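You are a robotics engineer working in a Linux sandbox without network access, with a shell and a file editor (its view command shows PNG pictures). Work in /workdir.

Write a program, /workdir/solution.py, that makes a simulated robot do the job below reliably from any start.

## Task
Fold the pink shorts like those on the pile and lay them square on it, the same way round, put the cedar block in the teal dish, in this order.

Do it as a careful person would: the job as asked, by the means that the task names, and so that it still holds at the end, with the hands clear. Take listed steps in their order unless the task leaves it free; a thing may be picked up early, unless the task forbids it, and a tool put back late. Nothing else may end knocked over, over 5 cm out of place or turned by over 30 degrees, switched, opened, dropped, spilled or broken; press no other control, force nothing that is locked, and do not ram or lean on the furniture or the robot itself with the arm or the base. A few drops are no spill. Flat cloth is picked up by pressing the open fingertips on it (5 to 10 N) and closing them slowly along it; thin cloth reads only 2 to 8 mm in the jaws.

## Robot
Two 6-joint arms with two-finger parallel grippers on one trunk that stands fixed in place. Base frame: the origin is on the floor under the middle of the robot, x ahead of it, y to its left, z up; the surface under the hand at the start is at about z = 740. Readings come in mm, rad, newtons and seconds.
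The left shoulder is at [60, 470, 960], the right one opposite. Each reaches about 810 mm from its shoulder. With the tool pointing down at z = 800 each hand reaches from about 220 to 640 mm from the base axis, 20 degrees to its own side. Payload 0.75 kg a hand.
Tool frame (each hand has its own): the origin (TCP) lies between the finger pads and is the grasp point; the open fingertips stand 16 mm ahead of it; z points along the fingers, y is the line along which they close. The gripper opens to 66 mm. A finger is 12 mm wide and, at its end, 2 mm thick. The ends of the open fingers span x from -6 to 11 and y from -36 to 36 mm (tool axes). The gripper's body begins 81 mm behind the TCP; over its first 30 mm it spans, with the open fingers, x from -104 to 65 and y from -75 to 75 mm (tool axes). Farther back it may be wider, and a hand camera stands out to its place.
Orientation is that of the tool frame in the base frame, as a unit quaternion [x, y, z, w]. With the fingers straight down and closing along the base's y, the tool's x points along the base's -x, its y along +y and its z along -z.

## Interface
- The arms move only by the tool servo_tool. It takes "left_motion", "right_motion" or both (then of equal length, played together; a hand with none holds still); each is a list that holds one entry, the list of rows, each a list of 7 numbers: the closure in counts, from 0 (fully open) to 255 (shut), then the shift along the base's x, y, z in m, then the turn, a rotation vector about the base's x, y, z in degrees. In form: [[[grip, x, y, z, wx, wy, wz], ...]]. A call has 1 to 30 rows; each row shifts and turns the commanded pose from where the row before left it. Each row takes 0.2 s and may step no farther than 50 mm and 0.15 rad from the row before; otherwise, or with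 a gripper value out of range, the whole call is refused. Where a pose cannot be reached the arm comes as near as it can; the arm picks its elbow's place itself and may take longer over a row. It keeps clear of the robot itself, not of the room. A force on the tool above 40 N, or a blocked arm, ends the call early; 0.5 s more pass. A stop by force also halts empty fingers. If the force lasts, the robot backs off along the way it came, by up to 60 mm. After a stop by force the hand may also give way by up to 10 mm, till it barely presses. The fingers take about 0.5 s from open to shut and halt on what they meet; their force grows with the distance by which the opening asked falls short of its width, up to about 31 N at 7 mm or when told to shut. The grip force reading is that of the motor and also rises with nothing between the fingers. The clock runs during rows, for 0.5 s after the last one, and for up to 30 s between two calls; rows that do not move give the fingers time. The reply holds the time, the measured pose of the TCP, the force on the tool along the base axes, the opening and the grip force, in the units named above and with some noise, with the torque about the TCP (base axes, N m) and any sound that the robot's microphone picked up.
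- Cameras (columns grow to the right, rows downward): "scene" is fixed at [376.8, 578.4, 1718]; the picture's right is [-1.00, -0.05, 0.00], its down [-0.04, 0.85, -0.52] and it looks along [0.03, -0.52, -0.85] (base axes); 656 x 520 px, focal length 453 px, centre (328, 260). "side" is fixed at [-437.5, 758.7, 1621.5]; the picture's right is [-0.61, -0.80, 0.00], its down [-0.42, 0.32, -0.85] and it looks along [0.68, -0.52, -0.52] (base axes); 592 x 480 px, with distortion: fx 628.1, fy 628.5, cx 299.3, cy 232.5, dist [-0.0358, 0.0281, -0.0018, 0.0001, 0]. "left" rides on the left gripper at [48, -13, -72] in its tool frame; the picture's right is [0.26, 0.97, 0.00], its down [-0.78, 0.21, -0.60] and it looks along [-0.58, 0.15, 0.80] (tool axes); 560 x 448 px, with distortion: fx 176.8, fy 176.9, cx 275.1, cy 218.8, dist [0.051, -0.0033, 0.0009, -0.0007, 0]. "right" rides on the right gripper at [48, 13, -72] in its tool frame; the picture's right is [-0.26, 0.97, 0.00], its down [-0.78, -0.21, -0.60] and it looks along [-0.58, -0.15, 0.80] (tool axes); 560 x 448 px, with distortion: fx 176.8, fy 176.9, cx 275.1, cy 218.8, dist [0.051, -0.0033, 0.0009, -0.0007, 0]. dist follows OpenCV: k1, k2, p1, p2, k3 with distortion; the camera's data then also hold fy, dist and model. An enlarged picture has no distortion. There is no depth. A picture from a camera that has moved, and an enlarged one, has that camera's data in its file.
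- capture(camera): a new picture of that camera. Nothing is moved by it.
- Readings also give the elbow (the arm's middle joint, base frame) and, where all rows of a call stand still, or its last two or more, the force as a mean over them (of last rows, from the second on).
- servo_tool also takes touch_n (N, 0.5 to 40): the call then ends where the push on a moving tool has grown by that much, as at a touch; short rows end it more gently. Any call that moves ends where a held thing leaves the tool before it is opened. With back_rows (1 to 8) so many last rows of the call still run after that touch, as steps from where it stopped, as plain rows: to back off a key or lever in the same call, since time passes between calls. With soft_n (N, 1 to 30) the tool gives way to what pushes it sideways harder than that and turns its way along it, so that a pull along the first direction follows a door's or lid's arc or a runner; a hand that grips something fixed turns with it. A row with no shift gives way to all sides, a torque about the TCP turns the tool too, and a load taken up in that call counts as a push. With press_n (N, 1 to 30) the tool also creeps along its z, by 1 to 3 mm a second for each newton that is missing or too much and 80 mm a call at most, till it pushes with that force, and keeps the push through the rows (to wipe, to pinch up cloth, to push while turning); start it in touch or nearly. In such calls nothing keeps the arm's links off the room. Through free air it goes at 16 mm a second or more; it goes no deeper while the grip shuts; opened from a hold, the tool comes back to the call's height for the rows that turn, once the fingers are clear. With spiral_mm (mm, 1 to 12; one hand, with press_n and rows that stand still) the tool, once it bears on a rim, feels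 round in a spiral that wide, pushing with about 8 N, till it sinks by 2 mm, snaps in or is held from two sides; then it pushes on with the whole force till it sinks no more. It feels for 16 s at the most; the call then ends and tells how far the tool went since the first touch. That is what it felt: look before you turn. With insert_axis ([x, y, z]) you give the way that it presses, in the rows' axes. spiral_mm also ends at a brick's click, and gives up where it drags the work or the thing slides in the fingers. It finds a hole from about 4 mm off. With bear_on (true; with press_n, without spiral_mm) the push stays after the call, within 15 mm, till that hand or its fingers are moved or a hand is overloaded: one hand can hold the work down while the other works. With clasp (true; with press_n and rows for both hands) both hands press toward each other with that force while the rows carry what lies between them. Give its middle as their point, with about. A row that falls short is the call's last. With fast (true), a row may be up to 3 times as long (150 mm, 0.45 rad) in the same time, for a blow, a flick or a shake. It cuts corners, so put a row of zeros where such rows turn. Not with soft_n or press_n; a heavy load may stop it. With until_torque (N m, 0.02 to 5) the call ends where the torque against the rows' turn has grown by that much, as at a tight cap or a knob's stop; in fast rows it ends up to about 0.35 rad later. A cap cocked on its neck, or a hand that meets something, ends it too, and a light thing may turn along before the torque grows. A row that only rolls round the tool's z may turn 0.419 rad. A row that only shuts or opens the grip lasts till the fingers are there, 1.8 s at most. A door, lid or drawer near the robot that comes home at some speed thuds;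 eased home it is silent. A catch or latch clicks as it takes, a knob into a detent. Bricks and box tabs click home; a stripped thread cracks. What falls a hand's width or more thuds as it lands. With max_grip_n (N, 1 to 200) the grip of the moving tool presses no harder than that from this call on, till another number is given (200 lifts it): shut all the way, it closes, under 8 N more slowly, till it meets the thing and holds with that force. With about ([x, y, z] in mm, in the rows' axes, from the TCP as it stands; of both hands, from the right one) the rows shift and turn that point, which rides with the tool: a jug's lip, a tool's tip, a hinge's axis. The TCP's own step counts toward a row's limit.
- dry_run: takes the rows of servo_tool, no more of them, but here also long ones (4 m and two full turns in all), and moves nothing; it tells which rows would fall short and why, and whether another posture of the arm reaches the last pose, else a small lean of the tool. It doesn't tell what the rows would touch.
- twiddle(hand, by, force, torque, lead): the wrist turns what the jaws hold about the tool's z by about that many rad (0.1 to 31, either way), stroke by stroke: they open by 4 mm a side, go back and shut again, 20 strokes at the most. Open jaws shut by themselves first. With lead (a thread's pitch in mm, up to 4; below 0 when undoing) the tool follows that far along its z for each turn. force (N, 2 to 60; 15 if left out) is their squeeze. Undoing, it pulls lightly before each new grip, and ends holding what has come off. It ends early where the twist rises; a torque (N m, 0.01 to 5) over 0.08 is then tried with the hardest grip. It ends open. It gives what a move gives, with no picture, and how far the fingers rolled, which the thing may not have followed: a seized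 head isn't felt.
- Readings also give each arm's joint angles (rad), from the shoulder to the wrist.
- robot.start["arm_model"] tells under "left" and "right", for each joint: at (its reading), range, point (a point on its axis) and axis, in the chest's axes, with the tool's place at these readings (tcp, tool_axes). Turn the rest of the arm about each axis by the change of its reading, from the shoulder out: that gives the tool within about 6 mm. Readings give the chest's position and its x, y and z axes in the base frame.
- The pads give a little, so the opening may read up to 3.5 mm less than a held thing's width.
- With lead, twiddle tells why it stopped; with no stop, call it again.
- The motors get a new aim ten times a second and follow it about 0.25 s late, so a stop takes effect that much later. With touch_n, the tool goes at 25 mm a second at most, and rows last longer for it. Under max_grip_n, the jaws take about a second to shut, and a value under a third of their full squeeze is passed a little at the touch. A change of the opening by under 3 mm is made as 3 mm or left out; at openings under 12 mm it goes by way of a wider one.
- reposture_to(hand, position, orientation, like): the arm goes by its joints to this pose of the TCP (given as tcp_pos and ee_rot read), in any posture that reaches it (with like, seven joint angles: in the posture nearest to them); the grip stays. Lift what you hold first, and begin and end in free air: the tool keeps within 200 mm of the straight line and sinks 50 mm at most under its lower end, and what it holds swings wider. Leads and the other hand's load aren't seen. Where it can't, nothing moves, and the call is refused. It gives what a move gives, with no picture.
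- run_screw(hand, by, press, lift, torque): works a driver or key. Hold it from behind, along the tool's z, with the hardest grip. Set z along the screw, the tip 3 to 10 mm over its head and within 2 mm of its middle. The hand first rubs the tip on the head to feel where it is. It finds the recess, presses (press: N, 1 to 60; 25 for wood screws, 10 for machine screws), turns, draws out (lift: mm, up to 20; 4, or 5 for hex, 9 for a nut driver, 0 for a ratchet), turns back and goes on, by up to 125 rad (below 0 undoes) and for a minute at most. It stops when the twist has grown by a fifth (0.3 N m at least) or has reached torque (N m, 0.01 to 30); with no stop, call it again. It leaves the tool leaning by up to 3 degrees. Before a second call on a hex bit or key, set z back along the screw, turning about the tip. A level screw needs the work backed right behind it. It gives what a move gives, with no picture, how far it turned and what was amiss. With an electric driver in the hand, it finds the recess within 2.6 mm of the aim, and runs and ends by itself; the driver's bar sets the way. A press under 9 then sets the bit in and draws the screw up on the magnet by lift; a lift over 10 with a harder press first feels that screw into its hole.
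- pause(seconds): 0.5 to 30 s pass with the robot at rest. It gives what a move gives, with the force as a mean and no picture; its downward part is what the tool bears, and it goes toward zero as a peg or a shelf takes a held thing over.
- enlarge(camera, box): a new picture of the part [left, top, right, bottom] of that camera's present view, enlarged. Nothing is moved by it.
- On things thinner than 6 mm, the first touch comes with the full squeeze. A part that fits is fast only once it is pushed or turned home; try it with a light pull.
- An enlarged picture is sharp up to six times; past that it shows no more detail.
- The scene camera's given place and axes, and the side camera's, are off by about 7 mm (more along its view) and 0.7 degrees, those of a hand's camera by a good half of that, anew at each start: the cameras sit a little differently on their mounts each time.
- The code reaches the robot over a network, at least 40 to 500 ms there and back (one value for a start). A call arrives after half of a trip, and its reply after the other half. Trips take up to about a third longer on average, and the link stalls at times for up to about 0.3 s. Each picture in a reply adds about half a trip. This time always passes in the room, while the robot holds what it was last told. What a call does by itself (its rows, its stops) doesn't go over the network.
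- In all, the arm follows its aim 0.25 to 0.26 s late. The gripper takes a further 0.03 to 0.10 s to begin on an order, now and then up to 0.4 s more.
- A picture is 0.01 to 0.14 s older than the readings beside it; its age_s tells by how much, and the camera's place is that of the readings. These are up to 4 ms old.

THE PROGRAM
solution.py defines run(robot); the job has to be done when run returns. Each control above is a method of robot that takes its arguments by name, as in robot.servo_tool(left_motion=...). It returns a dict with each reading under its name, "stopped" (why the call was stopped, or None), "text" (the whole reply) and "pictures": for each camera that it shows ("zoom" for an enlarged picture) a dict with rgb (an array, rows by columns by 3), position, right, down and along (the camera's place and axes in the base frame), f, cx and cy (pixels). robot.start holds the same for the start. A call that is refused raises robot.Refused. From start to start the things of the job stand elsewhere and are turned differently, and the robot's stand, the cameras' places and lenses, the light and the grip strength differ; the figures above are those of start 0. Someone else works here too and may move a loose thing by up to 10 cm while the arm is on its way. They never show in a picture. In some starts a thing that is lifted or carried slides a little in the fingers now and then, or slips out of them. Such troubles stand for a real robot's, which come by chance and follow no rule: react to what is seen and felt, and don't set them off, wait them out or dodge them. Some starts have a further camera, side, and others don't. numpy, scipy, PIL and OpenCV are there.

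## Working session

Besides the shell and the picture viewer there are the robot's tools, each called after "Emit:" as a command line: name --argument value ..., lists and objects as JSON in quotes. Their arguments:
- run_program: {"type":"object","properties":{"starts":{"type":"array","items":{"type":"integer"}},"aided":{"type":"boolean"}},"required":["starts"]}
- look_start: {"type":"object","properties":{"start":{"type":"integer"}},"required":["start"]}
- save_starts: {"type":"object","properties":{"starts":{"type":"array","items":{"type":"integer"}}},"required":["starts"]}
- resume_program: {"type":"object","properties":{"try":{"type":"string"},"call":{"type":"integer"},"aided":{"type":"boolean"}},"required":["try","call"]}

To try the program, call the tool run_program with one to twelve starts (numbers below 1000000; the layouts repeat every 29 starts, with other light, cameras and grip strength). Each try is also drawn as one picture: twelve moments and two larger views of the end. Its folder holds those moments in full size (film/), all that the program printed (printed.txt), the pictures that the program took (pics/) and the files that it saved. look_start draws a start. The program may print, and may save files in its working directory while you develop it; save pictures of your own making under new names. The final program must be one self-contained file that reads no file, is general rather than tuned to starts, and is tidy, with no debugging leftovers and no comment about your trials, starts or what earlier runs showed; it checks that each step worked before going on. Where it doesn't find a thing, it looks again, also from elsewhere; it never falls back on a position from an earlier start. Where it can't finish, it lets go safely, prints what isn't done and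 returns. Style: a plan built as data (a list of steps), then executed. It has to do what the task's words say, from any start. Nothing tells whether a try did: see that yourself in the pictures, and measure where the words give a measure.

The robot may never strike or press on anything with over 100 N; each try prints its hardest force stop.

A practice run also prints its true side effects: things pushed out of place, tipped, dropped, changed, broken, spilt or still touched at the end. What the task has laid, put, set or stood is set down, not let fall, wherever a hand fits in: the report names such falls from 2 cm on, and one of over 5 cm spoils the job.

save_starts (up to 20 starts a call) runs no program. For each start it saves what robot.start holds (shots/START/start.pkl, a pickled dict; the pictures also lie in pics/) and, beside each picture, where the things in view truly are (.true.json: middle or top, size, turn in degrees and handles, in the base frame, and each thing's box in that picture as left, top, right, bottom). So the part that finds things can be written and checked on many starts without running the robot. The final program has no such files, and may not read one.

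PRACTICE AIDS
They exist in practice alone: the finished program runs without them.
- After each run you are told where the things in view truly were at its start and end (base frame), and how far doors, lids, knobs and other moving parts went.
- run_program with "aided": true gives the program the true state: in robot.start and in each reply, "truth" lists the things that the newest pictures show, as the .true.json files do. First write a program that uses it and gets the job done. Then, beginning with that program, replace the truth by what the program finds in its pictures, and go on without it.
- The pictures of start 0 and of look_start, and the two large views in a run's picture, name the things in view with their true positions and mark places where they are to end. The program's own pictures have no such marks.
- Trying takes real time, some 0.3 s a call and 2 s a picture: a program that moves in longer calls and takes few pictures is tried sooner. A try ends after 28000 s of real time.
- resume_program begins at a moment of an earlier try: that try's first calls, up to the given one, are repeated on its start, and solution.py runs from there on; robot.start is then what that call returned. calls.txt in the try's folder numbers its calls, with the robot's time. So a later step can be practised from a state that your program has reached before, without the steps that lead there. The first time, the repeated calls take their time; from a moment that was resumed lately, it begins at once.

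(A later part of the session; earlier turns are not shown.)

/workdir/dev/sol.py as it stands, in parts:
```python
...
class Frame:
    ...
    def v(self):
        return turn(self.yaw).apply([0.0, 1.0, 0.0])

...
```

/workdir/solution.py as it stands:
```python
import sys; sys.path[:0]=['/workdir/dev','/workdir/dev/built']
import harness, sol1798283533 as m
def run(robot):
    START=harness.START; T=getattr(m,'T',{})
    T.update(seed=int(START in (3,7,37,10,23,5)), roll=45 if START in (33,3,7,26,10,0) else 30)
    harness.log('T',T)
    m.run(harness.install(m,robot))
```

```bash
cd /workdir/dev; cat p3.py; cat mk.sh; cat harness.py
```

```text
# ---------------------------------------------------------------- the job

class Failed(Exception):
    """A step that cannot be made good."""


CLOTH = TABLE + 2
NEAR_PINCH, FAR_PINCH = 62 - LENGTH, -48.0      # where the middle line is taken, in the shorts' frame
CROSS_LINE = -PILE_SIZE[0]                      # where the halved shorts are folded across
T = dict(inward=110, roll=45, seed=0, bias=-4, taut=4, lay_step=44, outer=240, phi=0, reach=0, last=30, pitch=45, taut2=8)


class Job:
    def __init__(self, robot):
        self.arms = Arms(robot)
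        self.eyes = Eyes(robot, self.arms)
        self.shorts = self.pile = self.pile_home = self.dish = None

    def survey(self):
        self.arms.move({LEFT: (np.array([330.0, 210.0, 1060.0]), attitude(), OPEN),
                        RIGHT: (np.array([330.0, -210.0, 1060.0]), attitude(), OPEN)})
        self.shorts = self.eyes.calibrate(SHORTS)
        if self.shorts is None:
            return False
        self.dish = self.eyes.find(DISH, self.eyes.look([LEFT]))
        return self.dish is not None

    def join_legs(self):
        """Press on both legs and slide them together, to where both hands reach the middle line."""
        arms, shorts, tool = self.arms, Frame(*self.shorts[:3]), attitude(0, -16)
        now = shorts.at(NEAR_PINCH, 0)
        goal = Frame(232, min(now[1] + 85, 45), 7)
        sides = {LEFT: 1, RIGHT: -1}
        spots = {hand: shorts.at(NEAR_PINCH + 23, 155 * side, CLOTH) for hand, side in sides.items()}
        arms.move({hand: (spot + 130 * UP, tool) for hand, spot in spots.items()})
        arms.press({hand: (spot, tool) for hand, spot in spots.items()}, depth=9)
        extra = {hand: arms.aim(hand)[0] - spot for hand, spot in spots.items()}
        slid = arms.move(*({hand: (goal.at(23, apart * side, CLOTH) + extra[hand], turn(goal.yaw) * tool)
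                            for hand, side in sides.items()} for apart in (152, T["inward"])), step=14)
        arms.move(arms.shifted(HANDS, [15, 0, 50]))
        self.middle = Frame(*(goal.at(-NEAR_PINCH, 0)[:2]), goal.yaw)
        return slid

    def middle_spots(self, near, far):
        line = Frame(near[0], near[1], heading(far - near))
        far_tool = within_reach(LEFT, far, attitude(line.yaw), line.v, UP, ratio=1.7, limits=(46, 18))
        return {RIGHT: (near, attitude(line.yaw, -16)), LEFT: (far, far_tool)}

    def halve(self):
        """Take the middle line at both ends, lift till the halves hang together, and lay them down sideways."""
        arms = self.arms
        spots = self.middle_spots(self.middle.at(NEAR_PINCH, 0, CLOTH), self.middle.at(FAR_PINCH, 0, CLOTH))
        arms.move({LEFT: (spots[LEFT][0] + [-70, 60, 150], spots[LEFT][1]),
                   RIGHT: (spots[RIGHT][0] + [20, -50, 160], spots[RIGHT][1])})
        pose = self.eyes.sight(JOINED, HANDS)
        if pose is None:
            raise Failed("the shorts are not to be seen with their legs together")
        near, far, inner_left, inner_right = JOINED.place(pose, [(NEAR_PINCH, 0, 2), (FAR_PINCH, 0, 2), (NEAR_PINCH, 30, 2), (NEAR_PINCH, -30, 2)])
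        line = Frame(near[0], near[1], heading(far - near))
        note("gap", (inner_left - inner_right) @ line.v, near, far)
        near = near + T["bias"] * line.v + max(0, 228 - near[0]) * line.u
        spots = self.middle_spots(near, far + T["bias"] * line.v)
        arms.press(spots)
        note("snap", "pressed")
        arms.shut(HANDS)
        span = np.linalg.norm(arms.tip(LEFT) - arms.tip(RIGHT)) + T["taut"]

        def carry(near, far, left_roll=0.0, right_roll=0.0):
            near, far = np.array(near, float), np.array(far, float)
            far = near + span * (far - near) / np.linalg.norm(far - near)
            now = Frame(0, 0, heading(far - near))
            return {hand: (tip, within_reach(hand, tip, turn(-roll, now.u) * turn(now.yaw - line.yaw) * spots[hand][1], now.u, now.v))
                    for hand, tip, roll in ((LEFT, far, left_roll), (RIGHT, near, right_roll))}

        if T["seed"]:
            arms.move(carry(at_height(near, 750), at_height(far, 840)), step=25)
        arms.move(carry(at_height(near + [5, 0, 0], 815), at_height(far, 840 if T["seed"] else 800)), step=25)
        note("snap", "test")
        if arms.width(RIGHT) < 2.6 or arms.width(LEFT) < 1.0:
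            raise Failed("legs")
        start = np.array([(255, -200, 1003), (565, -85, 940)], float)
        end = np.array([(255, 178, TABLE + 14), (620, min(205, self.dish[1] - 110), TABLE + 14)], float)
        roll = T["roll"]
        arms.move(carry(at_height(near + [20, 0, 0], 920), at_height(far, 880)),
                  carry(at_height(near + [25, 0, 0], 1045), at_height(far, 975), roll / 2),
                  carry(*(start + [0, 0, 35]), roll, 20), step=35)
        note("snap", "hang")
        if min(arms.width(hand) for hand in HANDS) < 1.0:
            raise Failed("dropped")
        arms.move(*(carry(*(start + share * (end - start)), left, right) for share, left, right in
                    ((0, roll, 20), (0.3, roll, 20), (0.6, (roll + 25) / 2, 15), (0.85, 28, 0), (1, 24, 0))), step=T["lay_step"])
        arms.grip(HANDS, 36)
        arms.move(self.lifted(HANDS, [0, 12, 12]), self.lifted(HANDS, [0, 0, 110]))
        return True

    def lifted(self, hands, shift):
        return {hand: (tip, within_reach(hand, tip, tool, np.array([1.0, 0, 0]), np.array([0, 1.0, 0]), ratio=1.0))
                for hand, (tip, tool) in self.arms.shifted(hands, shift).items()}

    def see_halved(self):
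        self.arms.move({LEFT: (np.array([370.0, 230.0, 1060.0]), attitude(), OPEN),
                        RIGHT: (np.array([350.0, -400.0, 1080.0]), attitude(), OPEN)})
        self.shorts = self.eyes.sight(HALVED, [LEFT])
        return self.shorts is not None

    def see_pile(self, near):
        self.arms.move({RIGHT: (np.array([near[0] - 10, near[1], 1080.0]), attitude(), OPEN)})
        pose = self.eyes.sight(PILE, [RIGHT])
        if pose is None:
            raise Failed("the pile is not to be seen")
        self.pile = Frame(*pose)

    def shove(self, goal, side, lean):
        """Push the pile toward goal with the open fingers against one side (given by its outward heading in the pile's frame)."""
        arms, pile = self.arms, self.pile
        face, end = Frame(pile.x, pile.y, pile.yaw + side + 180), Frame(goal.x, goal.y, goal.yaw + side + 180)
        ahead, across = face.local([goal.x, goal.y])
        depth = PILE_SIZE[int(side % 180 != 0)] / 2 + 4
        aside = np.clip(-across / max(ahead, 1.0) * depth, -70, 70)
        yaw, tilt = (face.yaw, lean) if abs((face.yaw + 180) % 360 - 180 + 45) < 100 else (face.yaw - 180, -lean)
        tool, height = attitude(yaw, tilt), TABLE + 8
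        arms.move({RIGHT: (face.at(-depth - 25, aside, height + 120), tool, OPEN)}, {RIGHT: (face.at(-depth - 25, aside, height + 15), tool)})
        height -= 0.7 * (arms.tip(RIGHT)[2] - height - 15)
        last = turn(goal.yaw - pile.yaw) * tool
        arms.move({RIGHT: (face.at(-depth - 20, aside, height), tool)}, {RIGHT: (face.at(-depth, aside, height), tool)},
                  {RIGHT: (end.at(-depth + 3, aside, height), last)}, step=20)
        arms.move({RIGHT: (end.at(-depth - 20, aside, height + 10), last)}, {RIGHT: (end.at(-depth - 45, aside, height + 140), last)})

    def fetch_pile(self):
        """Slide the pile to where both hands reach over it."""
        self.see_pile([360, -460])
        self.pile_home = self.pile
        goal = Frame(392, 0, 7)
        clear = goal.local(HALVED.place(self.shorts, HALVED.points))[:, 1].min() - 18 - PILE_SIZE[1] / 2
        goal = Frame(goal.x, min(-250, clear / goal.v[1]), goal.yaw)
        note("goal", [goal.x, goal.y])
        self.shove(goal, -90, 12)
        self.see_pile([goal.x, goal.y])
        return True

    def cross_fold(self):
        """Take the halved shorts at the cross line, lift till both ends hang, and lay them on the pile."""
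        arms, shorts, pile = self.arms, Frame(*self.shorts[:3]), self.pile

        def tools(frame, tips, pitch=0.0):
            tilt = turn(-pitch, frame.v)
            return {hand: (tip, within_reach(hand, tip, tilt * attitude(frame.yaw - 90, lean), frame.v, tilt.apply(frame.u)))
                    for (hand, lean), tip in zip(((LEFT, 36), (RIGHT, 0)), tips)}

        arms.move(tools(pile, [pile.at(0, 190, 930), pile.at(0, -60, 930)]))
        pose = self.eyes.sight(PILE, HANDS, near=(pile.x, pile.y, 40))
        if pose is None:
            raise Failed("the pile is not to be seen")
        self.pile = pile = Frame(*pose)
        over_pile = dict(arms.offset)
        arms.move(tools(shorts, [shorts.at(CROSS_LINE, 30, 900), shorts.at(CROSS_LINE, -230, 900)]))
        self.shorts = self.eyes.sight(HALVED, HANDS)
        if self.shorts is None:
            raise Failed("the halved shorts are not to be seen")
        shorts = Frame(*self.shorts[:3])
        edge_top, edge_mid = shorts.local(HALVED.place(self.shorts, [(0, 0, 0), (CROSS_LINE, -17, 0)]))[:, 1]
        line = Frame(*shorts.at(CROSS_LINE, 0)[:2], shorts.yaw - T["phi"])
        inner, outer = edge_mid - 42, -T["outer"]
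        arms.press(tools(line, [line.at(0, inner, CLOTH), line.at(0, outer, CLOTH)]))
        note("snap", "pressed2")
        arms.shut(HANDS)
        if min(arms.width(hand) for hand in HANDS) < 1.0:
            raise Failed("empty")
        taken = np.array([line.local(arms.tip(hand))[1] for hand in HANDS]) + np.array([0.5, -0.5]) * T["taut2"]
        left_edge = (PILE_SIZE[1] - max(edge_top, edge_mid)) / 2

        def over(ahead, height, pitch):
            return tools(pile, pile.at(np.full(2, ahead - PILE_SIZE[0] / 2), left_edge + taken, PILE_TOP + height), pitch)

        arms.move(tools(line, line.at(np.zeros(2), taken, 800)), step=25)
        note("snap", "test2")
        arms.move(tools(line, line.at(np.zeros(2), taken, 1050), 25), step=35)
        arms.offset.update(over_pile)
        reach, pitch = T["reach"], T["pitch"]
        arms.move(over(235 + reach, 290, pitch), step=35)
        note("snap", "hang2")
        arms.move(over(235 + reach, 255, pitch), over(205 + reach, 185, pitch), over(125 + reach / 2, 105, pitch * 0.7),
                  over(T["last"] + 12, 25, 10), over(T["last"], 16, 0), step=30)
        note("snap", "laid2")
        arms.grip(HANDS, 40)
        arms.move({LEFT: arms.shifted([LEFT], [0, 55, 75])[LEFT], RIGHT: arms.shifted([RIGHT], [0, 0, 100])[RIGHT]})
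        arms.move({LEFT: (np.array([300.0, 420.0, 1000.0]), attitude(), OPEN),
                   RIGHT: (np.array([pile.x - 10, pile.y, 1080.0]), attitude(), OPEN)})
        note("snap", "end")
        return True


def run(robot):
    job = Job(robot)
    note("job", job)
    try:
        for step in (job.survey, job.join_legs, job.halve, job.see_halved, job.fetch_pile, job.cross_fold):
            note("step", step.__name__)
            if not step():
                raise Failed(step.__name__)
    except Failed as trouble:
        print("Not done:", trouble)
        note("snap", "failed")
#!/bin/bash
# builds a practice solution.py from the parts; $1 = python text that may change T per START
cd /workdir; n=$(date +%s); cat dev/p1.py dev/p2.py dev/p3.py > dev/sol.py; mkdir -p dev/built; cp dev/sol.py dev/built/sol$n.py
cat > solution.py <<F
import sys; sys.path[:0]=['/workdir/dev','/workdir/dev/built']
import harness, sol$n as m
def run(robot):
    START=harness.START; T=getattr(m,'T',{})
    ${1:-pass}
    harness.log('T',T)
    m.run(harness.install(m,robot))
F
python3 -c "import sys; sys.path.insert(0,'dev'); import sol"
"""logging only"""
import os,sys,time,pickle,numpy as np,json
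START=int(os.getcwd().split('start')[-1].split('_')[0])
LOG=open('log.txt','w'); T0=time.time(); truth={}; ST={}
def log(*a): LOG.write(' '.join(map(str,a))+'\n'); LOG.flush()
def I(a,n=0): return str((np.round(np.array(a,float),n) if n else np.round(np.array(a,float)).astype(int)).tolist()).replace(' ','')
class Wrap:
    def __init__(s,r): s._r=r; s.start=r.start; s.Refused=r.Refused; s.n=0; s.take(r.start)
    def take(s,r):
        for t in r.get('truth') or []: truth.setdefault(t['name'],{}).update(t)
    def __getattr__(s,k):
        f=getattr(s._r,k)
        def call(**kw):
            r=f(**kw); s.n+=1; s.take(r)
            if k=='servo_tool':
                a=ST['job'].arms; fr=sys._getframe(1)
                while fr.f_code.co_name in('move','grip'): fr=fr.f_back
                o=[]
                for h in('left','right'):
                    if h+'_motion' in kw:
                        from scipy.spatial.transform import Rotation as R
                        tip=np.array(r[h+'_tcp_pos'])+R.from_quat(r[h+'_ee_rot']).apply([0,0,16])
                        o.append(f"{h[0]}{I(tip+a.offset[h])} e{I(tip-a.sent[h][0])} F{I(r[h+'_contact_force'])} w={r[h+'_grip_width']} g={r[h+'_grasp_force']}")
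                x=' | '.join(l[:200] for l in r['text'].split('\n') if ': [' not in l and not l.startswith(('t:','left_g','right_g','stopped','stops so')))
                log(s.n,f"{fr.f_code.co_name}:{fr.f_lineno} t={r['t']}",*o,('!! '+(r['stopped'] or '')[:80]+x) if r['stopped'] or x else '')
            return r
        return call
def install(m,robot):
    w=Wrap(robot); names={id(v):k for k,v in vars(m).items() if type(v).__name__=='Shape'}
    def note(kind,*a):
        if kind=='job': ST['job']=a[0]
        elif kind=='find':
            shape,pose,match,share,P=a; e=ST['job'].eyes.errors; n=names[id(shape)]; t=''
            tn={'PILE':'folded blue shorts','BLOCK':'cedar block','DISH':'teal dish'}.get(n)
            if tn and 'centre' in truth.get(tn,{}): t='err'+I([*(pose[:2]-truth[tn]['centre'][:2]),(pose[2]-truth[tn]['yaw']+45)%90-45],1)
            log(' FIND',n,I(pose,1),t,round(float(match),2),round(float(share),2),*[p.camera[0]+I(p.error-e[p.camera],1)+'off'+I(p.true_place(ST['job'].arms.read(p.camera)[0])-ST['job'].arms.read(p.camera)[0]) for p in P if p.camera in('left','right')])
        elif kind=='snap':
            for c in ('scene',)+(('right',) if a[0] in('end','test','failed') else ()): w.capture(camera=c)
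            t=truth.get('pink shorts')
            if t:
                log(' SNAP',a[0],w.n,I(t['own_corners']),I(t['neck']),t['top_z'])
                b=truth.get('folded blue shorts')
                if a[0] in('end','hang2','laid2') and b:
                    F=m.Frame(*b['centre'][:2],b['yaw']+90); P=np.array(t['own_corners']+[t['neck']]); q=F.local(P)+[139,-158.5]
                    log(' RESULT',a[0],'HR,HL,WL,WR,S',I(np.c_[q,P[:,2]-772]),t['top_z']-772,'pile',I(b['centre'][:2]),b['yaw']+90)
            pickle.dump((ST['job'].eyes.errors,truth,ST['job'].pile),open('state.pkl','wb')) if 0 else None
            json.dump(dict(errors={k:v.tolist() for k,v in ST['job'].eyes.errors.items()},truth=truth,pile=ST['job'].pile and [ST['job'].pile.x,ST['job'].pile.y,ST['job'].pile.yaw]),open('state.json','w'))
        elif kind=='step':
            log('STEP',a[0],f'W={time.time()-T0:.0f}')
            if a[0]=='join_legs':
                j=ST['job']; t=truth.get('pink shorts')
                log(' CAL',I(j.shorts,1),t and I(j.shorts[:2]-t['neck'][:2]),*[k+I(v,1) for k,v in j.eyes.errors.items()],I(list(j.arms.offset.values())))
            if a[0]=='fetch_pile': note('snap','halved')
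        else: log(' '+kind,*[I(x,1) if not isinstance(x,str) else x for x in a])
    m.note=note; m.print=lambda *a:(log('PRINT',*a),print(*a))
    return w
```

```bash
cd /workdir/dev; cat mock.py sum.py mv.py geo.py; ls /workdir /workdir/runs; cat /workdir/shots/0/pics/000_scene.true.json 2>/dev/null | head -100
```

```text
import sys; sys.path.insert(0,'/workdir/dev')
import numpy as np, geo, sol as m
from scipy.spatial.transform import Rotation as R
class Robot:
    class Refused(Exception): pass
    def __init__(s,i): s.start=geo.start(i); s.r={k:v for k,v in s.start.items()}; s.t=0
    def capture(s,camera): return s.start
    def servo_tool(s,**kw):
        r=dict(s.r); fr=sys._getframe(1)
        while fr.f_code.co_name in('move','grip','press'): fr=fr.f_back
        for h in m.HANDS:
            if h+'_motion' in kw:
                p=np.array(r[h+'_tcp_pos']); Q=R.from_quat(r[h+'_ee_rot']); worst=(99,)
                rows=kw[h+'_motion'][0]; assert 1<=len(rows)<=30
                for row in rows:
                    assert np.linalg.norm(row[1:4])<=.05 and np.linalg.norm(row[4:])<=np.degrees(.15),(row,fr.f_lineno)
                    p=p+np.array(row[1:4])*1000; Q=R.from_rotvec(row[4:],degrees=True)*Q
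                    g=m.room(h,p+Q.apply([0,0,16]),Q.as_matrix())
                    if g<worst[0]: worst=(g,p.round().tolist(),Q.apply([0,0,1]).round(2).tolist())
                if worst[0]<0: print('  reach',fr.f_code.co_name,fr.f_lineno,h,round(worst[0]),*worst[1:])
                if V: print(fr.f_code.co_name,fr.f_lineno,h,len(rows),p.round(),'z',Q.apply([0,0,1]).round(2),'y',Q.apply([0,1,0]).round(2))
                r[h+'_tcp_pos']=p.tolist(); r[h+'_ee_rot']=Q.as_quat().tolist(); r[h+'_grip_width']=max(66*(1-row[0]/255),getattr(s,'held',5))
        s.t+=len(rows)*.2+.8; s.r=r; return r
V=len(sys.argv)>1 and sys.argv[1]=='v'
for i in map(int,sys.argv[1+V:]):
    T=geo.fulltruth(i); S=T['pink shorts']['neck']; b=T['folded blue shorts']; st={'pile':np.array([*b['centre'][:2],b['yaw']+90])}
    def note(k,*a):
        if k=='job': st['job']=a[0]
    def find(self,shape,*a,**k):
        j=st['job']
        if shape is m.JOINED: return np.array([j.middle.x,j.middle.y-20,3,20,0,0,0.])
        if shape is m.HALVED: return np.array([668,210,-1,0,0.])
        if shape is m.PILE: return st['pile']
        d=T['teal dish' if shape is m.DISH else 'cedar block']; return np.array([*(d.get('centre') or d['top'])[:2],d['yaw']])
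    sh=m.Job.shove if 'sh' not in globals() else sh
    def shove(self,goal,*a,**k): sh(self,goal,*a,**k); st['pile']=np.array([goal.x,goal.y,goal.yaw])
    m.Job.shove=shove; m.note=note; m.Eyes.find=find; m.Eyes.calibrate=lambda s,x:np.array([S[0],S[1],0.]); m.Eyes.look=lambda s,h:[]
    r=Robot(i); m.run(r); print('start',i,'time',round(r.t))
import sys,re,glob
run=sys.argv[1]; pats=sys.argv[2]
fs=sorted(glob.glob(f'/workdir/runs/{run}_start*/log.txt'),key=lambda f:int(f.split('start')[1].split('/')[0]))
for f in fs:
    s=f.split('start')[1].split('/')[0]
    if len(sys.argv)>3 and s not in sys.argv[3:]: continue
    out=[]; last=None
    for l in open(f).read().split('\n'):
        t=l.split()
        if not t: continue
        if 'w' in pats:
            w=[h+x for h,x in re.findall(r' ([lr])\[[^ ]* e[^ ]* F[^ ]* w=([\d.]+)',l) if float(x)<15]
            v=[float(x[1:]) for x in w]
            if w and (t[1].startswith('shut') or not last or len(last)!=len(v) or max(abs(a-b) for a,b in zip(v,last))>.7): out.append(('| ' if t[1].startswith('shut') else '')+t[0]+':'+''.join(w)); last=v
        if '!' in pats and '!!' in l: out.append('<'+t[0]+' '+t[1]+re.sub(r'stopped in|approached as far as the arm can|; the commanded.*|out of reach','',l[l.index('!!')+2:])[:90]+'>')
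        if '!' in pats and t[0]=='PRINT': out.append(l)
        if 'h' in pats and l.startswith(' SNAP halved'): out.append('HALVED '+' '.join(t[3:]))
        if 'g' in pats and l.startswith(' SNAP hang '): out.append('HANG '+' '.join(t[3:]))
        if 'r' in pats and l.startswith(' RESULT end'): out.append('RES '+' '.join(t[3:]))
        if 'j' in pats and l.startswith((' FIND JOINED',' gap')): out.append(' '.join(t[1:5] if t[0]=='FIND' else t[:2]))
        if 'p' in pats and l.startswith((' FIND PILE',' goal')): out.append(' '.join(t[2:6] if t[0]=='FIND' else t))
        if 'n' in pats and l.startswith(' n:'): out.append(l[3:])
    print(s,*out)
import sys,glob,cv2,json,numpy as np
sys.path.insert(0,'/workdir/dev')
from geo import *
import sol
# usage: mv.py view cols width run tags [starts]   view: scene/side/left/right (raw), top (scene from above), htop (right cam from above), ltop
view,cols,W,run,tags=sys.argv[1],int(sys.argv[2]),int(sys.argv[3]),sys.argv[4],sys.argv[5].split(','); ims=[]
ds=sorted(glob.glob(f'/workdir/runs/{run}_start*'),key=lambda f:int(f.split('start')[1]))
cam={'top':'scene','half':'scene','pack':'right','spack':'scene','ltop':'left','rtop':'right'}.get(view,view)
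for d in ds:
    s=d.split('start')[1]
    if len(sys.argv)>6 and s not in sys.argv[6:]: continue
    L=open(d+'/log.txt').read().split('\n'); st=json.load(open(d+'/state.json')); caps=[int(l.split()[0]) for l in open(d+'/calls.txt') if 'capture' in l or 'enlarge' in l]; al=[f for f in sorted(glob.glob(f'{d}/pics/*.png')) if '/000_' not in f]; fs=[(n,f) for n,f in zip(caps,al) if f.endswith(cam+'.png')]
    for tag in tags:
        n=int(tag) if tag.isdigit() else next((int(l.split()[2]) for l in L[::-1] if l.startswith(f' SNAP {tag} ')),None)
        if n is None: continue
        f=[f for k,f in fs if k<=n][-1]; p=load(f); im=p['rgb']; P=sol.Picture(cam,p,st['errors'][cam])
        def rect(F,u,v,z,s):
            U,V=np.meshgrid(np.arange(*u,-s),np.arange(*v,-s),indexing='ij'); uv=P.pixels(F.at(U,V,z)).astype(np.float32)
            return cv2.remap(p['rgb'],uv[...,0],uv[...,1],cv2.INTER_CUBIC)
        if view in('top','ltop','rtop'): im=grid(rect(sol.Frame(0,0,0),(800,120),(480,-560),746,1.5),(120,800),(-560,480),1.5)
        elif view=='half': im=grid(rect(sol.Frame(0,0,0),(740,140),(300,-180),748,1),(140,740),(-180,300),1)
        elif view in('pack','spack'):
            im=rect(sol.Frame(*st['pile']),(200,-200),(220,-220),783,.8); cv2.rectangle(im,(77,76),(473,424),(0,255,0),1)
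        elif cam in('scene','side'):
            uv=project(p,np.array([[x,y,z] for x in(170,720) for y in(-480,330) for z in(740,950)]))
            lo=np.maximum(np.nanmin(uv,0),0).astype(int); hi=np.minimum(np.nanmax(uv,0),im.shape[1::-1]).astype(int); im=im[lo[1]:hi[1],lo[0]:hi[0]]
        H=int(W*(0.8 if view in('scene','side','left','right') else im.shape[0]/im.shape[1])); k=min(W/im.shape[1],H/im.shape[0])
        im=cv2.resize(im,None,fx=k,fy=k,interpolation=cv2.INTER_AREA if k<1 else cv2.INTER_CUBIC); o=np.zeros((H,W,3),np.uint8); o[:im.shape[0],:im.shape[1]]=im[:H,:W]
        cv2.putText(o,f'{s} {tag}',(4,H-6),0,0.55,(0,255,0),2); ims.append(o)
while len(ims)%cols: ims.append(ims[0]*0)
cv2.imwrite('/workdir/dev/v.png',np.vstack([np.hstack(ims[i:i+cols]) for i in range(0,len(ims),cols)])[...,::-1])
import numpy as np, cv2, pickle, json, glob
def project(cam, P):
    P=np.asarray(P,float); d=P-np.asarray(cam['position'])
    x=d@np.asarray(cam['right']); y=d@np.asarray(cam['down']); z=d@np.asarray(cam['along'])
    z=np.where(z<1,np.nan,z)
    x=x/z; y=y/z
    if 'dist' in cam:
        k1,k2,p1,p2,k3=cam['dist']; r2=x*x+y*y
        r2=np.where(r2>5,np.nan,r2)
        g=1+k1*r2+k2*r2**2+k3*r2**3
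        x,y=x*g+2*p1*x*y+p2*(r2+2*x*x), y*g+p1*(r2+2*y*y)+2*p2*x*y
    return np.stack([cam['f']*x+cam['cx'], cam.get('fy',cam['f'])*y+cam['cy']],-1)
def top(cam, z=742, x=(100,900), y=(-800,600), s=1.5):
    xs=np.arange(x[1],x[0],-s); ys=np.arange(y[1],y[0],-s)
    X,Y=np.meshgrid(xs,ys,indexing='ij')
    uv=np.nan_to_num(project(cam,np.stack([X,Y,np.full_like(X,z)],-1)),nan=-10).astype(np.float32)
    return cv2.remap(cam['rgb'],uv[...,0],uv[...,1],cv2.INTER_LINEAR)
def grid(im,x=(100,900), y=(-800,600), s=1.5, step=100):
    im=im.copy()
    for X in range(int(np.floor(x[0]/step))*step+step,x[1],step):
        r=int((x[1]-X)/s); im[r]=im[r]*0.6+100; cv2.putText(im,str(X),(0,r),0,0.4,(255,255,0),1)
    for Y in range(int(np.floor(y[0]/step))*step+step,y[1],step):
        c=int((y[1]-Y)/s); im[:,c]=im[:,c]*0.6+100; cv2.putText(im,str(Y),(c,12),0,0.4,(255,255,0),1)
    return im
def load(path):
    c=json.load(open(path[:-4]+'.json')); c['rgb']=cv2.imread(path)[...,::-1].copy(); return c
def truth(i):
    th={}
    for f in glob.glob(f'/workdir/shots/{i}/pics/*.true.json'):
        for t in json.load(open(f))['things']: th.setdefault(t['name'],{}).update(t)
    return th
def start(i): return pickle.load(open(f'/workdir/shots/{i}/start.pkl','rb'))
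def fulltruth(i):
    th={}
    for j in range(i%29,40,29): 
        for k,v in truth(j).items(): th.setdefault(k,v)
    th.update(truth(i)); return th
/workdir:
dev
pics
runs
shots
solution.py
start0

/workdir/runs:
003_start7
004_start3
004_start32
004_start33
004_start4
005_start1
005_start24
005_start28
005_start3
005_start33
005_start37
005_start7
005_start8
006_start10
006_start19
006_start24
006_start28
006_start3
006_start33
006_start37
006_start7
006_start8
007_start10
007_start19
007_start28
007_start3
007_start33
007_start37
007_start7
007_start8
008_start10
008_start19
008_start28
008_start3
008_start33
008_start37
008_start7
008_start8
009_start3
010_start7
011_start19
011_start3
011_start33
011_start7
012_start10
012_start28
012_start3
012_start33
012_start37
012_start7
013_start10
013_start19
013_start28
013_start3
013_start33
013_start37
013_start7
013_start8
014_start28
014_start3
014_start7
015_start3
016_start0
016_start10
016_start19
016_start21
016_start23
016_start26
016_start28
016_start3
016_start33
016_start37
016_start5
016_start7
{"time_s": 0.0, "things": [{"name": "pink shorts", "centre": [426.0, 90.0, 743.0], "corners": [[668.0, 289.0, 746.0], [188.0, 407.0, 746.0], [188.0, -227.0, 746.0], [667.0, -105.0, 750.0]], "top_z": 757.0, "own_corners": [[188.0, -227.0, 746.0], [188.0, 407.0, 746.0], [668.0, 289.0, 746.0], [667.0, -105.0, 750.0]], "lies_open": 1.0, "neck": [668.0, 90.0, 743.0], "box": [206, 193, 432, 441]}, {"name": "cedar block", "centre": [622.0, -364.0, 751.0], "size": [55.0, 36.0, 22.0], "yaw": 84.0, "tilt": 0, "foot_top_z": [740.0, 762.0], "box": [257, 139, 273, 159]}, {"name": "teal dish", "top": [558.0, 427.0, 744.0], "size": [96.0, 96.0], "yaw": -95.0}, {"name": "folded blue shorts", "centre": [311.0, -415.0, 764.0], "size": [317.0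, 278.0, 16.0], "yaw": -91.0, "tilt": 0, "foot_top_z": [756.0, 772.0], "box": [321, 102, 421, 180]}, {"name": "folded yellow shorts", "centre": [317.0, -420.0, 748.0], "size": [317.0, 278.0, 16.0], "yaw": -94.0, "tilt": 0, "foot_top_z": [740.0, 756.0], "box": [317, 117, 415, 184]}, {"name": "teal dish", "centre": [558.0, 427.0, 751.0], "size": [110.0, 110.0, 22.0], "yaw": -95.0, "tilt": 0, "foot_top_z": [740.0, 762.0], "box": [212, 408, 277, 474]}]}
```

View /workdir/start0/pics/000_scene.png

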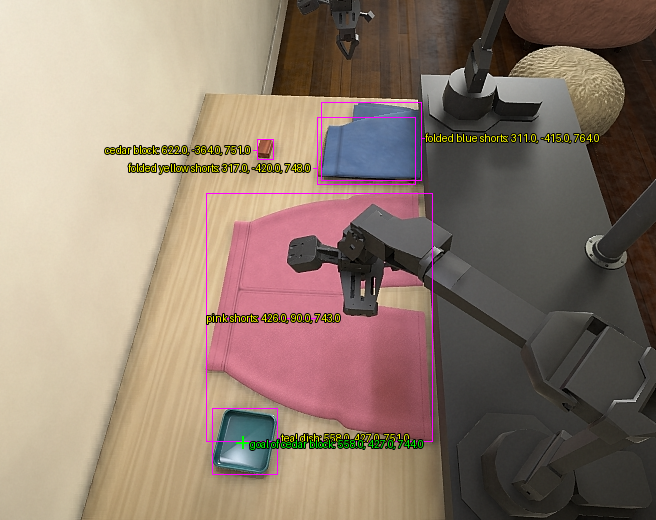

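```bash
cd /workdir; python3 dev/mv.py pack 4 380 016 end 28 33 3 26 && cp dev/v.png dev/v1.png && python3 dev/mv.py scene 4 380 016 end 28 33 3 26 && python3 -c "
import cv2,numpy as np
a=cv2.imread('dev/v1.png');b=cv2.imread('dev/v.png');cv2.imwrite('dev/v.png',np.vstack([a,b]))"; cat runs/016_start28/log.txt | cut -c1-210
```

```text
T {'inward': 110, 'roll': 30, 'seed': 0, 'bias': -4, 'taut': 4, 'lay_step': 44, 'outer': 240, 'phi': 0, 'reach': 0, 'last': 30, 'pitch': 45, 'taut2': 8}
STEP survey W=1
1 survey:451 t=1.0 l[333,207,1058] e[3,-3,-2] F[10,-9,4] w=65.9 g=0.0 r[334,-207,1056] e[4,3,-4] F[8,9,3] w=65.9 g=0.1 
 FIND DISH [546.5,412.5,-22.7] err[-3.5,3.5,-0.7] 0.83 0.94 l[-0.3,-0.1,0.1,-0.8,0.2,-1.3]off[0,-1,6]
STEP join_legs W=20
 CAL [662.9,42.0,-0.0] [-5,2] left[0.1,0.8,-2.2,-1.4,2.8,-3.2] right[1.9,2.0,1.6,0.7,-1.2,2.2] scene[0.6,0.3,0.4,3.6,0.5,-4.3] side[0.1,0.0,0.2,1.0,1.1,-4.8] [[0,0,0],[-1,5,0]]
9 join_legs:466 t=6.8 l[271,198,880] e[3,0,8] F[0,-1,6] w=65.9 g=0.0 r[266,-117,876] e[-2,-5,4] F[-1,-3,3] w=65.9 g=0.0 
10 press:368 t=8.0 l[270,199,762] e[2,2,6] F[2,-2,3] w=65.9 g=0.0 r[268,-115,762] e[0,-2,6] F[3,2,4] w=65.9 g=0.2 
11 press:370 t=9.1 l[267,197,742] e[0,2,8] F[-1,3,10] w=65.9 g=0.1 r[267,-115,741] e[-1,-3,6] F[-4,-5,7] w=65.9 g=0.0 
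12 join_legs:469 t=11.1 l[241,160,742] e[1,5,8] F[-5,11,12] w=65.9 g=0.0 r[271,-66,740] e[3,-6,6] F[-6,-12,8] w=65.9 g=0.0 
13 join_legs:471 t=12.0 l[249,161,779] e[-6,5,-6] F[-1,0,-8] w=65.9 g=0.1 r[276,-67,773] e[-7,-7,-12] F[0,1,-7] w=65.9 g=0.0 
STEP halve W=56
14 halve:484 t=14.0 l[525,153,889] e[-4,3,-3] F[-9,9,1] w=65.9 g=0.0 r[251,-9,891] e[-1,-4,-11] F[-2,-5,-5] w=65.9 g=0.0 
 FIND JOINED [653.6,64.6,3.2,42.0,11.6,5.3,-4.7]  0.7 0.63 l[-0.2,0.2,-0.1,-0.4,0.0,2.9]off[1,0,3] r[0.3,0.1,-0.4,1.2,-3.6,-5.4]off[-9,7,-1]
 gap -28.8 [236.0,45.6,742.0] [605.7,62.0,742.0]
19 press:368 t=18.6 l[600,63,757] e[-6,5,-4] F[-12,11,6] w=65.9 g=0.1 r[237,38,757] e[1,-4,2] F[0,2,4] w=65.9 g=0.0 
20 press:370 t=19.8 l[610,54,749] e[0,0,10] F[-13,12,13] w=65.9 g=0.0 r[235,39,739] e[0,-5,5] F[-6,-15,9] w=65.9 g=0.1 
 SNAP pressed 21 [[175,-223,742],[141,310,743],[633,260,745],[658,-134,749]] [655,61,743] 759.0
22 shut:373 t=22.0 l[612,53,749] e[2,-1,10] F[-12,14,10] w=5.5 g=19.8 r[236,42,739] e[0,-3,5] F[-3,-7,8] w=3.9 g=25.1 
23 halve:508 t=23.4 l[612,62,776] e[-9,0,-23] F[17,-16,-9] w=5.5 g=19.8 r[238,32,796] e[-3,-9,-19] F[2,2,-7] w=3.9 g=24.8 
 SNAP test 25 [[176,-195,755],[142,263,755],[631,225,746],[656,-101,755]] [651,70,798] 815.0
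26 halve:515 t=27.2 l[598,-77,957] e[-8,-7,-9] F[-10,14,4] w=5.5 g=19.2 r[257,-197,1037] e[2,3,-1] F[9,11,0] w=3.9 g=24.6 
 SNAP hang 27 [[177,-260,811],[213,-223,770],[596,-76,782],[618,-117,793]] [631,-44,962] 1050.0
28 halve:521 t=31.4 l[629,194,752] e[-6,-12,-2] F[6,-7,-1] w=5.9 g=21.1 r[254,170,750] e[-1,-8,-4] F[-7,-13,5] w=3.9 g=24.6 
29 halve:523 t=32.7 l[632,206,750] e[-2,0,-4] F[3,-1,0] w=35.9 g=0.0 r[254,171,751] e[-1,-7,-3] F[-7,-14,5] w=35.9 g=0.1 
30 halve:524 t=34.1 l[629,208,841] e[-6,2,-23] F[1,0,-7] w=35.9 g=0.0 r[253,172,838] e[-2,-6,-26] F[0,3,-7] w=35.9 g=0.0 
STEP see_halved W=225
31 see_halved:532 t=37.6 l[372,231,1052] e[2,1,-8] F[1,-1,-7] w=64.0 g=0.0 r[350,-398,1077] e[0,2,-3] F[1,0,-7] w=64.0 g=0.0 
 FIND HALVED [673.8,224.2,0.2,2.3,-1.6]  0.88 0.82 l[-0.1,0.0,-0.1,0.1,0.3,-0.1]off[1,0,4]
STEP fetch_pile W=236
 SNAP halved 35 [[201,-68,758],[204,-70,741],[668,36,741],[680,23,756]] [671,220,752] 779.0
36 see_pile:538 t=40.8 r[351,-460,1083] e[1,0,3] F[9,0,6] w=64.0 g=0.1 
 FIND PILE [399.0,-470.9,-1.4] err[-7.0,2.1,-1.4] 0.87 0.99 r[-1.5,0.2,0.3,-0.8,3.5,-0.7]off[3,3,0]
 goal [392.0,-252.3]
40 shove:553 t=45.8 r[402,-658,770] e[-1,0,7] F[1,-1,4] w=64.0 g=0.0 
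41 shove:556 t=49.6 r[411,-415,741] e[-9,-6,-2] F[0,-1,-5] w=64.0 g=0.4 
42 shove:558 t=50.9 r[418,-457,876] e[-8,0,-8] F[0,0,-6] w=64.0 g=0.0 
43 see_pile:538 t=53.7 r[381,-255,1081] e[-1,-3,1] F[-9,-6,-6] w=64.0 g=0.1 
 FIND PILE [380.7,-252.6,11.1] err[-5.3,1.4,-0.9] 0.9 0.99 r[-0.6,0.2,0.1,-0.9,1.9,-1.3]off[0,4,-1]
STEP cross_fold W=267
47 cross_fold:581 t=57.8 l[343,-61,925] e[-1,6,-5] F[-8,12,1] w=64.0 g=0.1 r[391,-313,936] e[-2,-1,6] F[1,1,5] w=64.0 g=0.1 
 FIND PILE [382.1,-251.8,11.2] err[-3.9,2.2,-0.8] 0.82 0.85 l[-0.2,-0.1,-0.0,-0.3,0.9,0.8]off[-1,1,5] r[0.7,-1.7,-0.8,-8.6,2.2,-2.8]off[-7,4,-1]
52 cross_fold:587 t=62.1 l[396,252,898] e[0,-1,-2] F[8,-3,-4] w=64.0 g=0.1 r[393,-9,899] e[-3,-2,-1] F[-13,-17,-2] w=64.0 g=0.1 
 FIND HALVED [694.4,223.3,-2.2,0.1,-17.3]  0.79 0.89 l[-0.4,0.3,-0.1,-2.0,5.3,-3.3]off[-1,3,10] r[0.4,-1.8,-2.5,-9.7,2.4,-4.5]off[-8,6,0]
57 press:368 t=65.8 l[407,168,764] e[-7,3,3] F[-7,4,5] w=64.0 g=0.1 r[406,-10,758] e[-1,-4,4] F[1,1,4] w=64.0 g=0.0 
58 press:370 t=67.0 l[417,162,749] e[-3,0,10] F[-9,6,13] w=63.6 g=0.2 r[408,-7,742] e[-1,-5,10] F[-11,-16,14] w=64.0 g=0.5 
 SNAP pressed2 59 [[205,-68,758],[207,-71,741],[668,36,741],[680,23,755]] [671,220,753] 769.0
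60 shut:373 t=69.7 l[418,158,750] e[-2,-4,11] F[-7,2,12] w=9.0 g=26.3 r[407,-1,742] e[-2,1,10] F[8,12,12] w=7.0 g=25.6 
61 cross_fold:606 t=71.1 l[409,160,794] e[-5,-2,-6] F[10,-8,-8] w=7.8 g=23.7 r[398,-8,783] e[-9,-3,-17] F[14,20,-5] w=6.6 g=24.0 
 SNAP test2 62 [[230,-66,757],[234,-73,742],[636,18,742],[637,1,758]] [650,196,759] 820.0
63 cross_fold:608 t=73.4 l[411,161,1036] e[-3,-1,-14] F[2,-1,-8] w=7.4 g=22.6 r[405,-3,1028] e[-3,3,-22] F[2,4,-6] w=6.6 g=24.4 
64 cross_fold:611 t=76.3 l[459,-151,1052] e[-1,-3,-10] F[-7,18,-1] w=7.0 g=21.1 r[491,-308,1054] e[-1,5,-8] F[10,8,2] w=6.6 g=23.6 
 SNAP hang2 65 [[466,-381,879],[500,-384,874],[501,-275,812],[542,-291,828]] [540,-109,829] 1082.0
 RESULT hang2 HR,HL,WL,WR,S [[191,-299,107],[223,-309,102],[247,-203,40],[284,-227,56],[320,-49,57]] 310.0 pile [386,-254] 12.0
66 cross_fold:613 t=80.2 l[259,-188,794] e[1,0,6] F[-6,16,7] w=7.0 g=20.6 r[287,-352,794] e[-4,1,6] F[-6,-3,2] w=6.2 g=23.3 
 SNAP laid2 67 [[442,-397,773],[457,-399,783],[495,-280,773],[526,-297,783]] [494,-105,794] 828.0
 RESULT laid2 HR,HL,WL,WR,S [[164,-310,1],[178,-315,11],[240,-207,1],[267,-230,11],[276,-35,22]] 56.0 pile [386,-254] 12.0
68 cross_fold:616 t=82.2 l[259,-189,795] e[0,-1,7] F[3,-13,1] w=39.8 g=0.1 r[287,-352,794] e[-4,1,6] F[1,1,-1] w=40.2 g=0.0 
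69 cross_fold:617 t=83.3 l[259,-132,848] e[1,1,-15] F[6,-16,-5] w=39.8 g=0.0 r[287,-356,890] e[-4,-4,2] F[0,1,-7] w=40.6 g=0.0 
70 cross_fold:618 t=86.5 l[299,420,1000] e[-1,0,0] F[1,0,-7] w=65.9 g=0.1 r[370,-254,1081] e[-2,-2,1] F[-8,-6,-6] w=65.9 g=0.1 
 SNAP end 72 [[442,-397,773],[457,-399,783],[495,-280,773],[527,-296,781]] [494,-104,793] 821.0
 RESULT end HR,HL,WL,WR,S [[164,-310,1],[178,-315,11],[240,-207,1],[268,-229,9],[276,-34,21]] 49.0 pile [386,-254] 12.0
```

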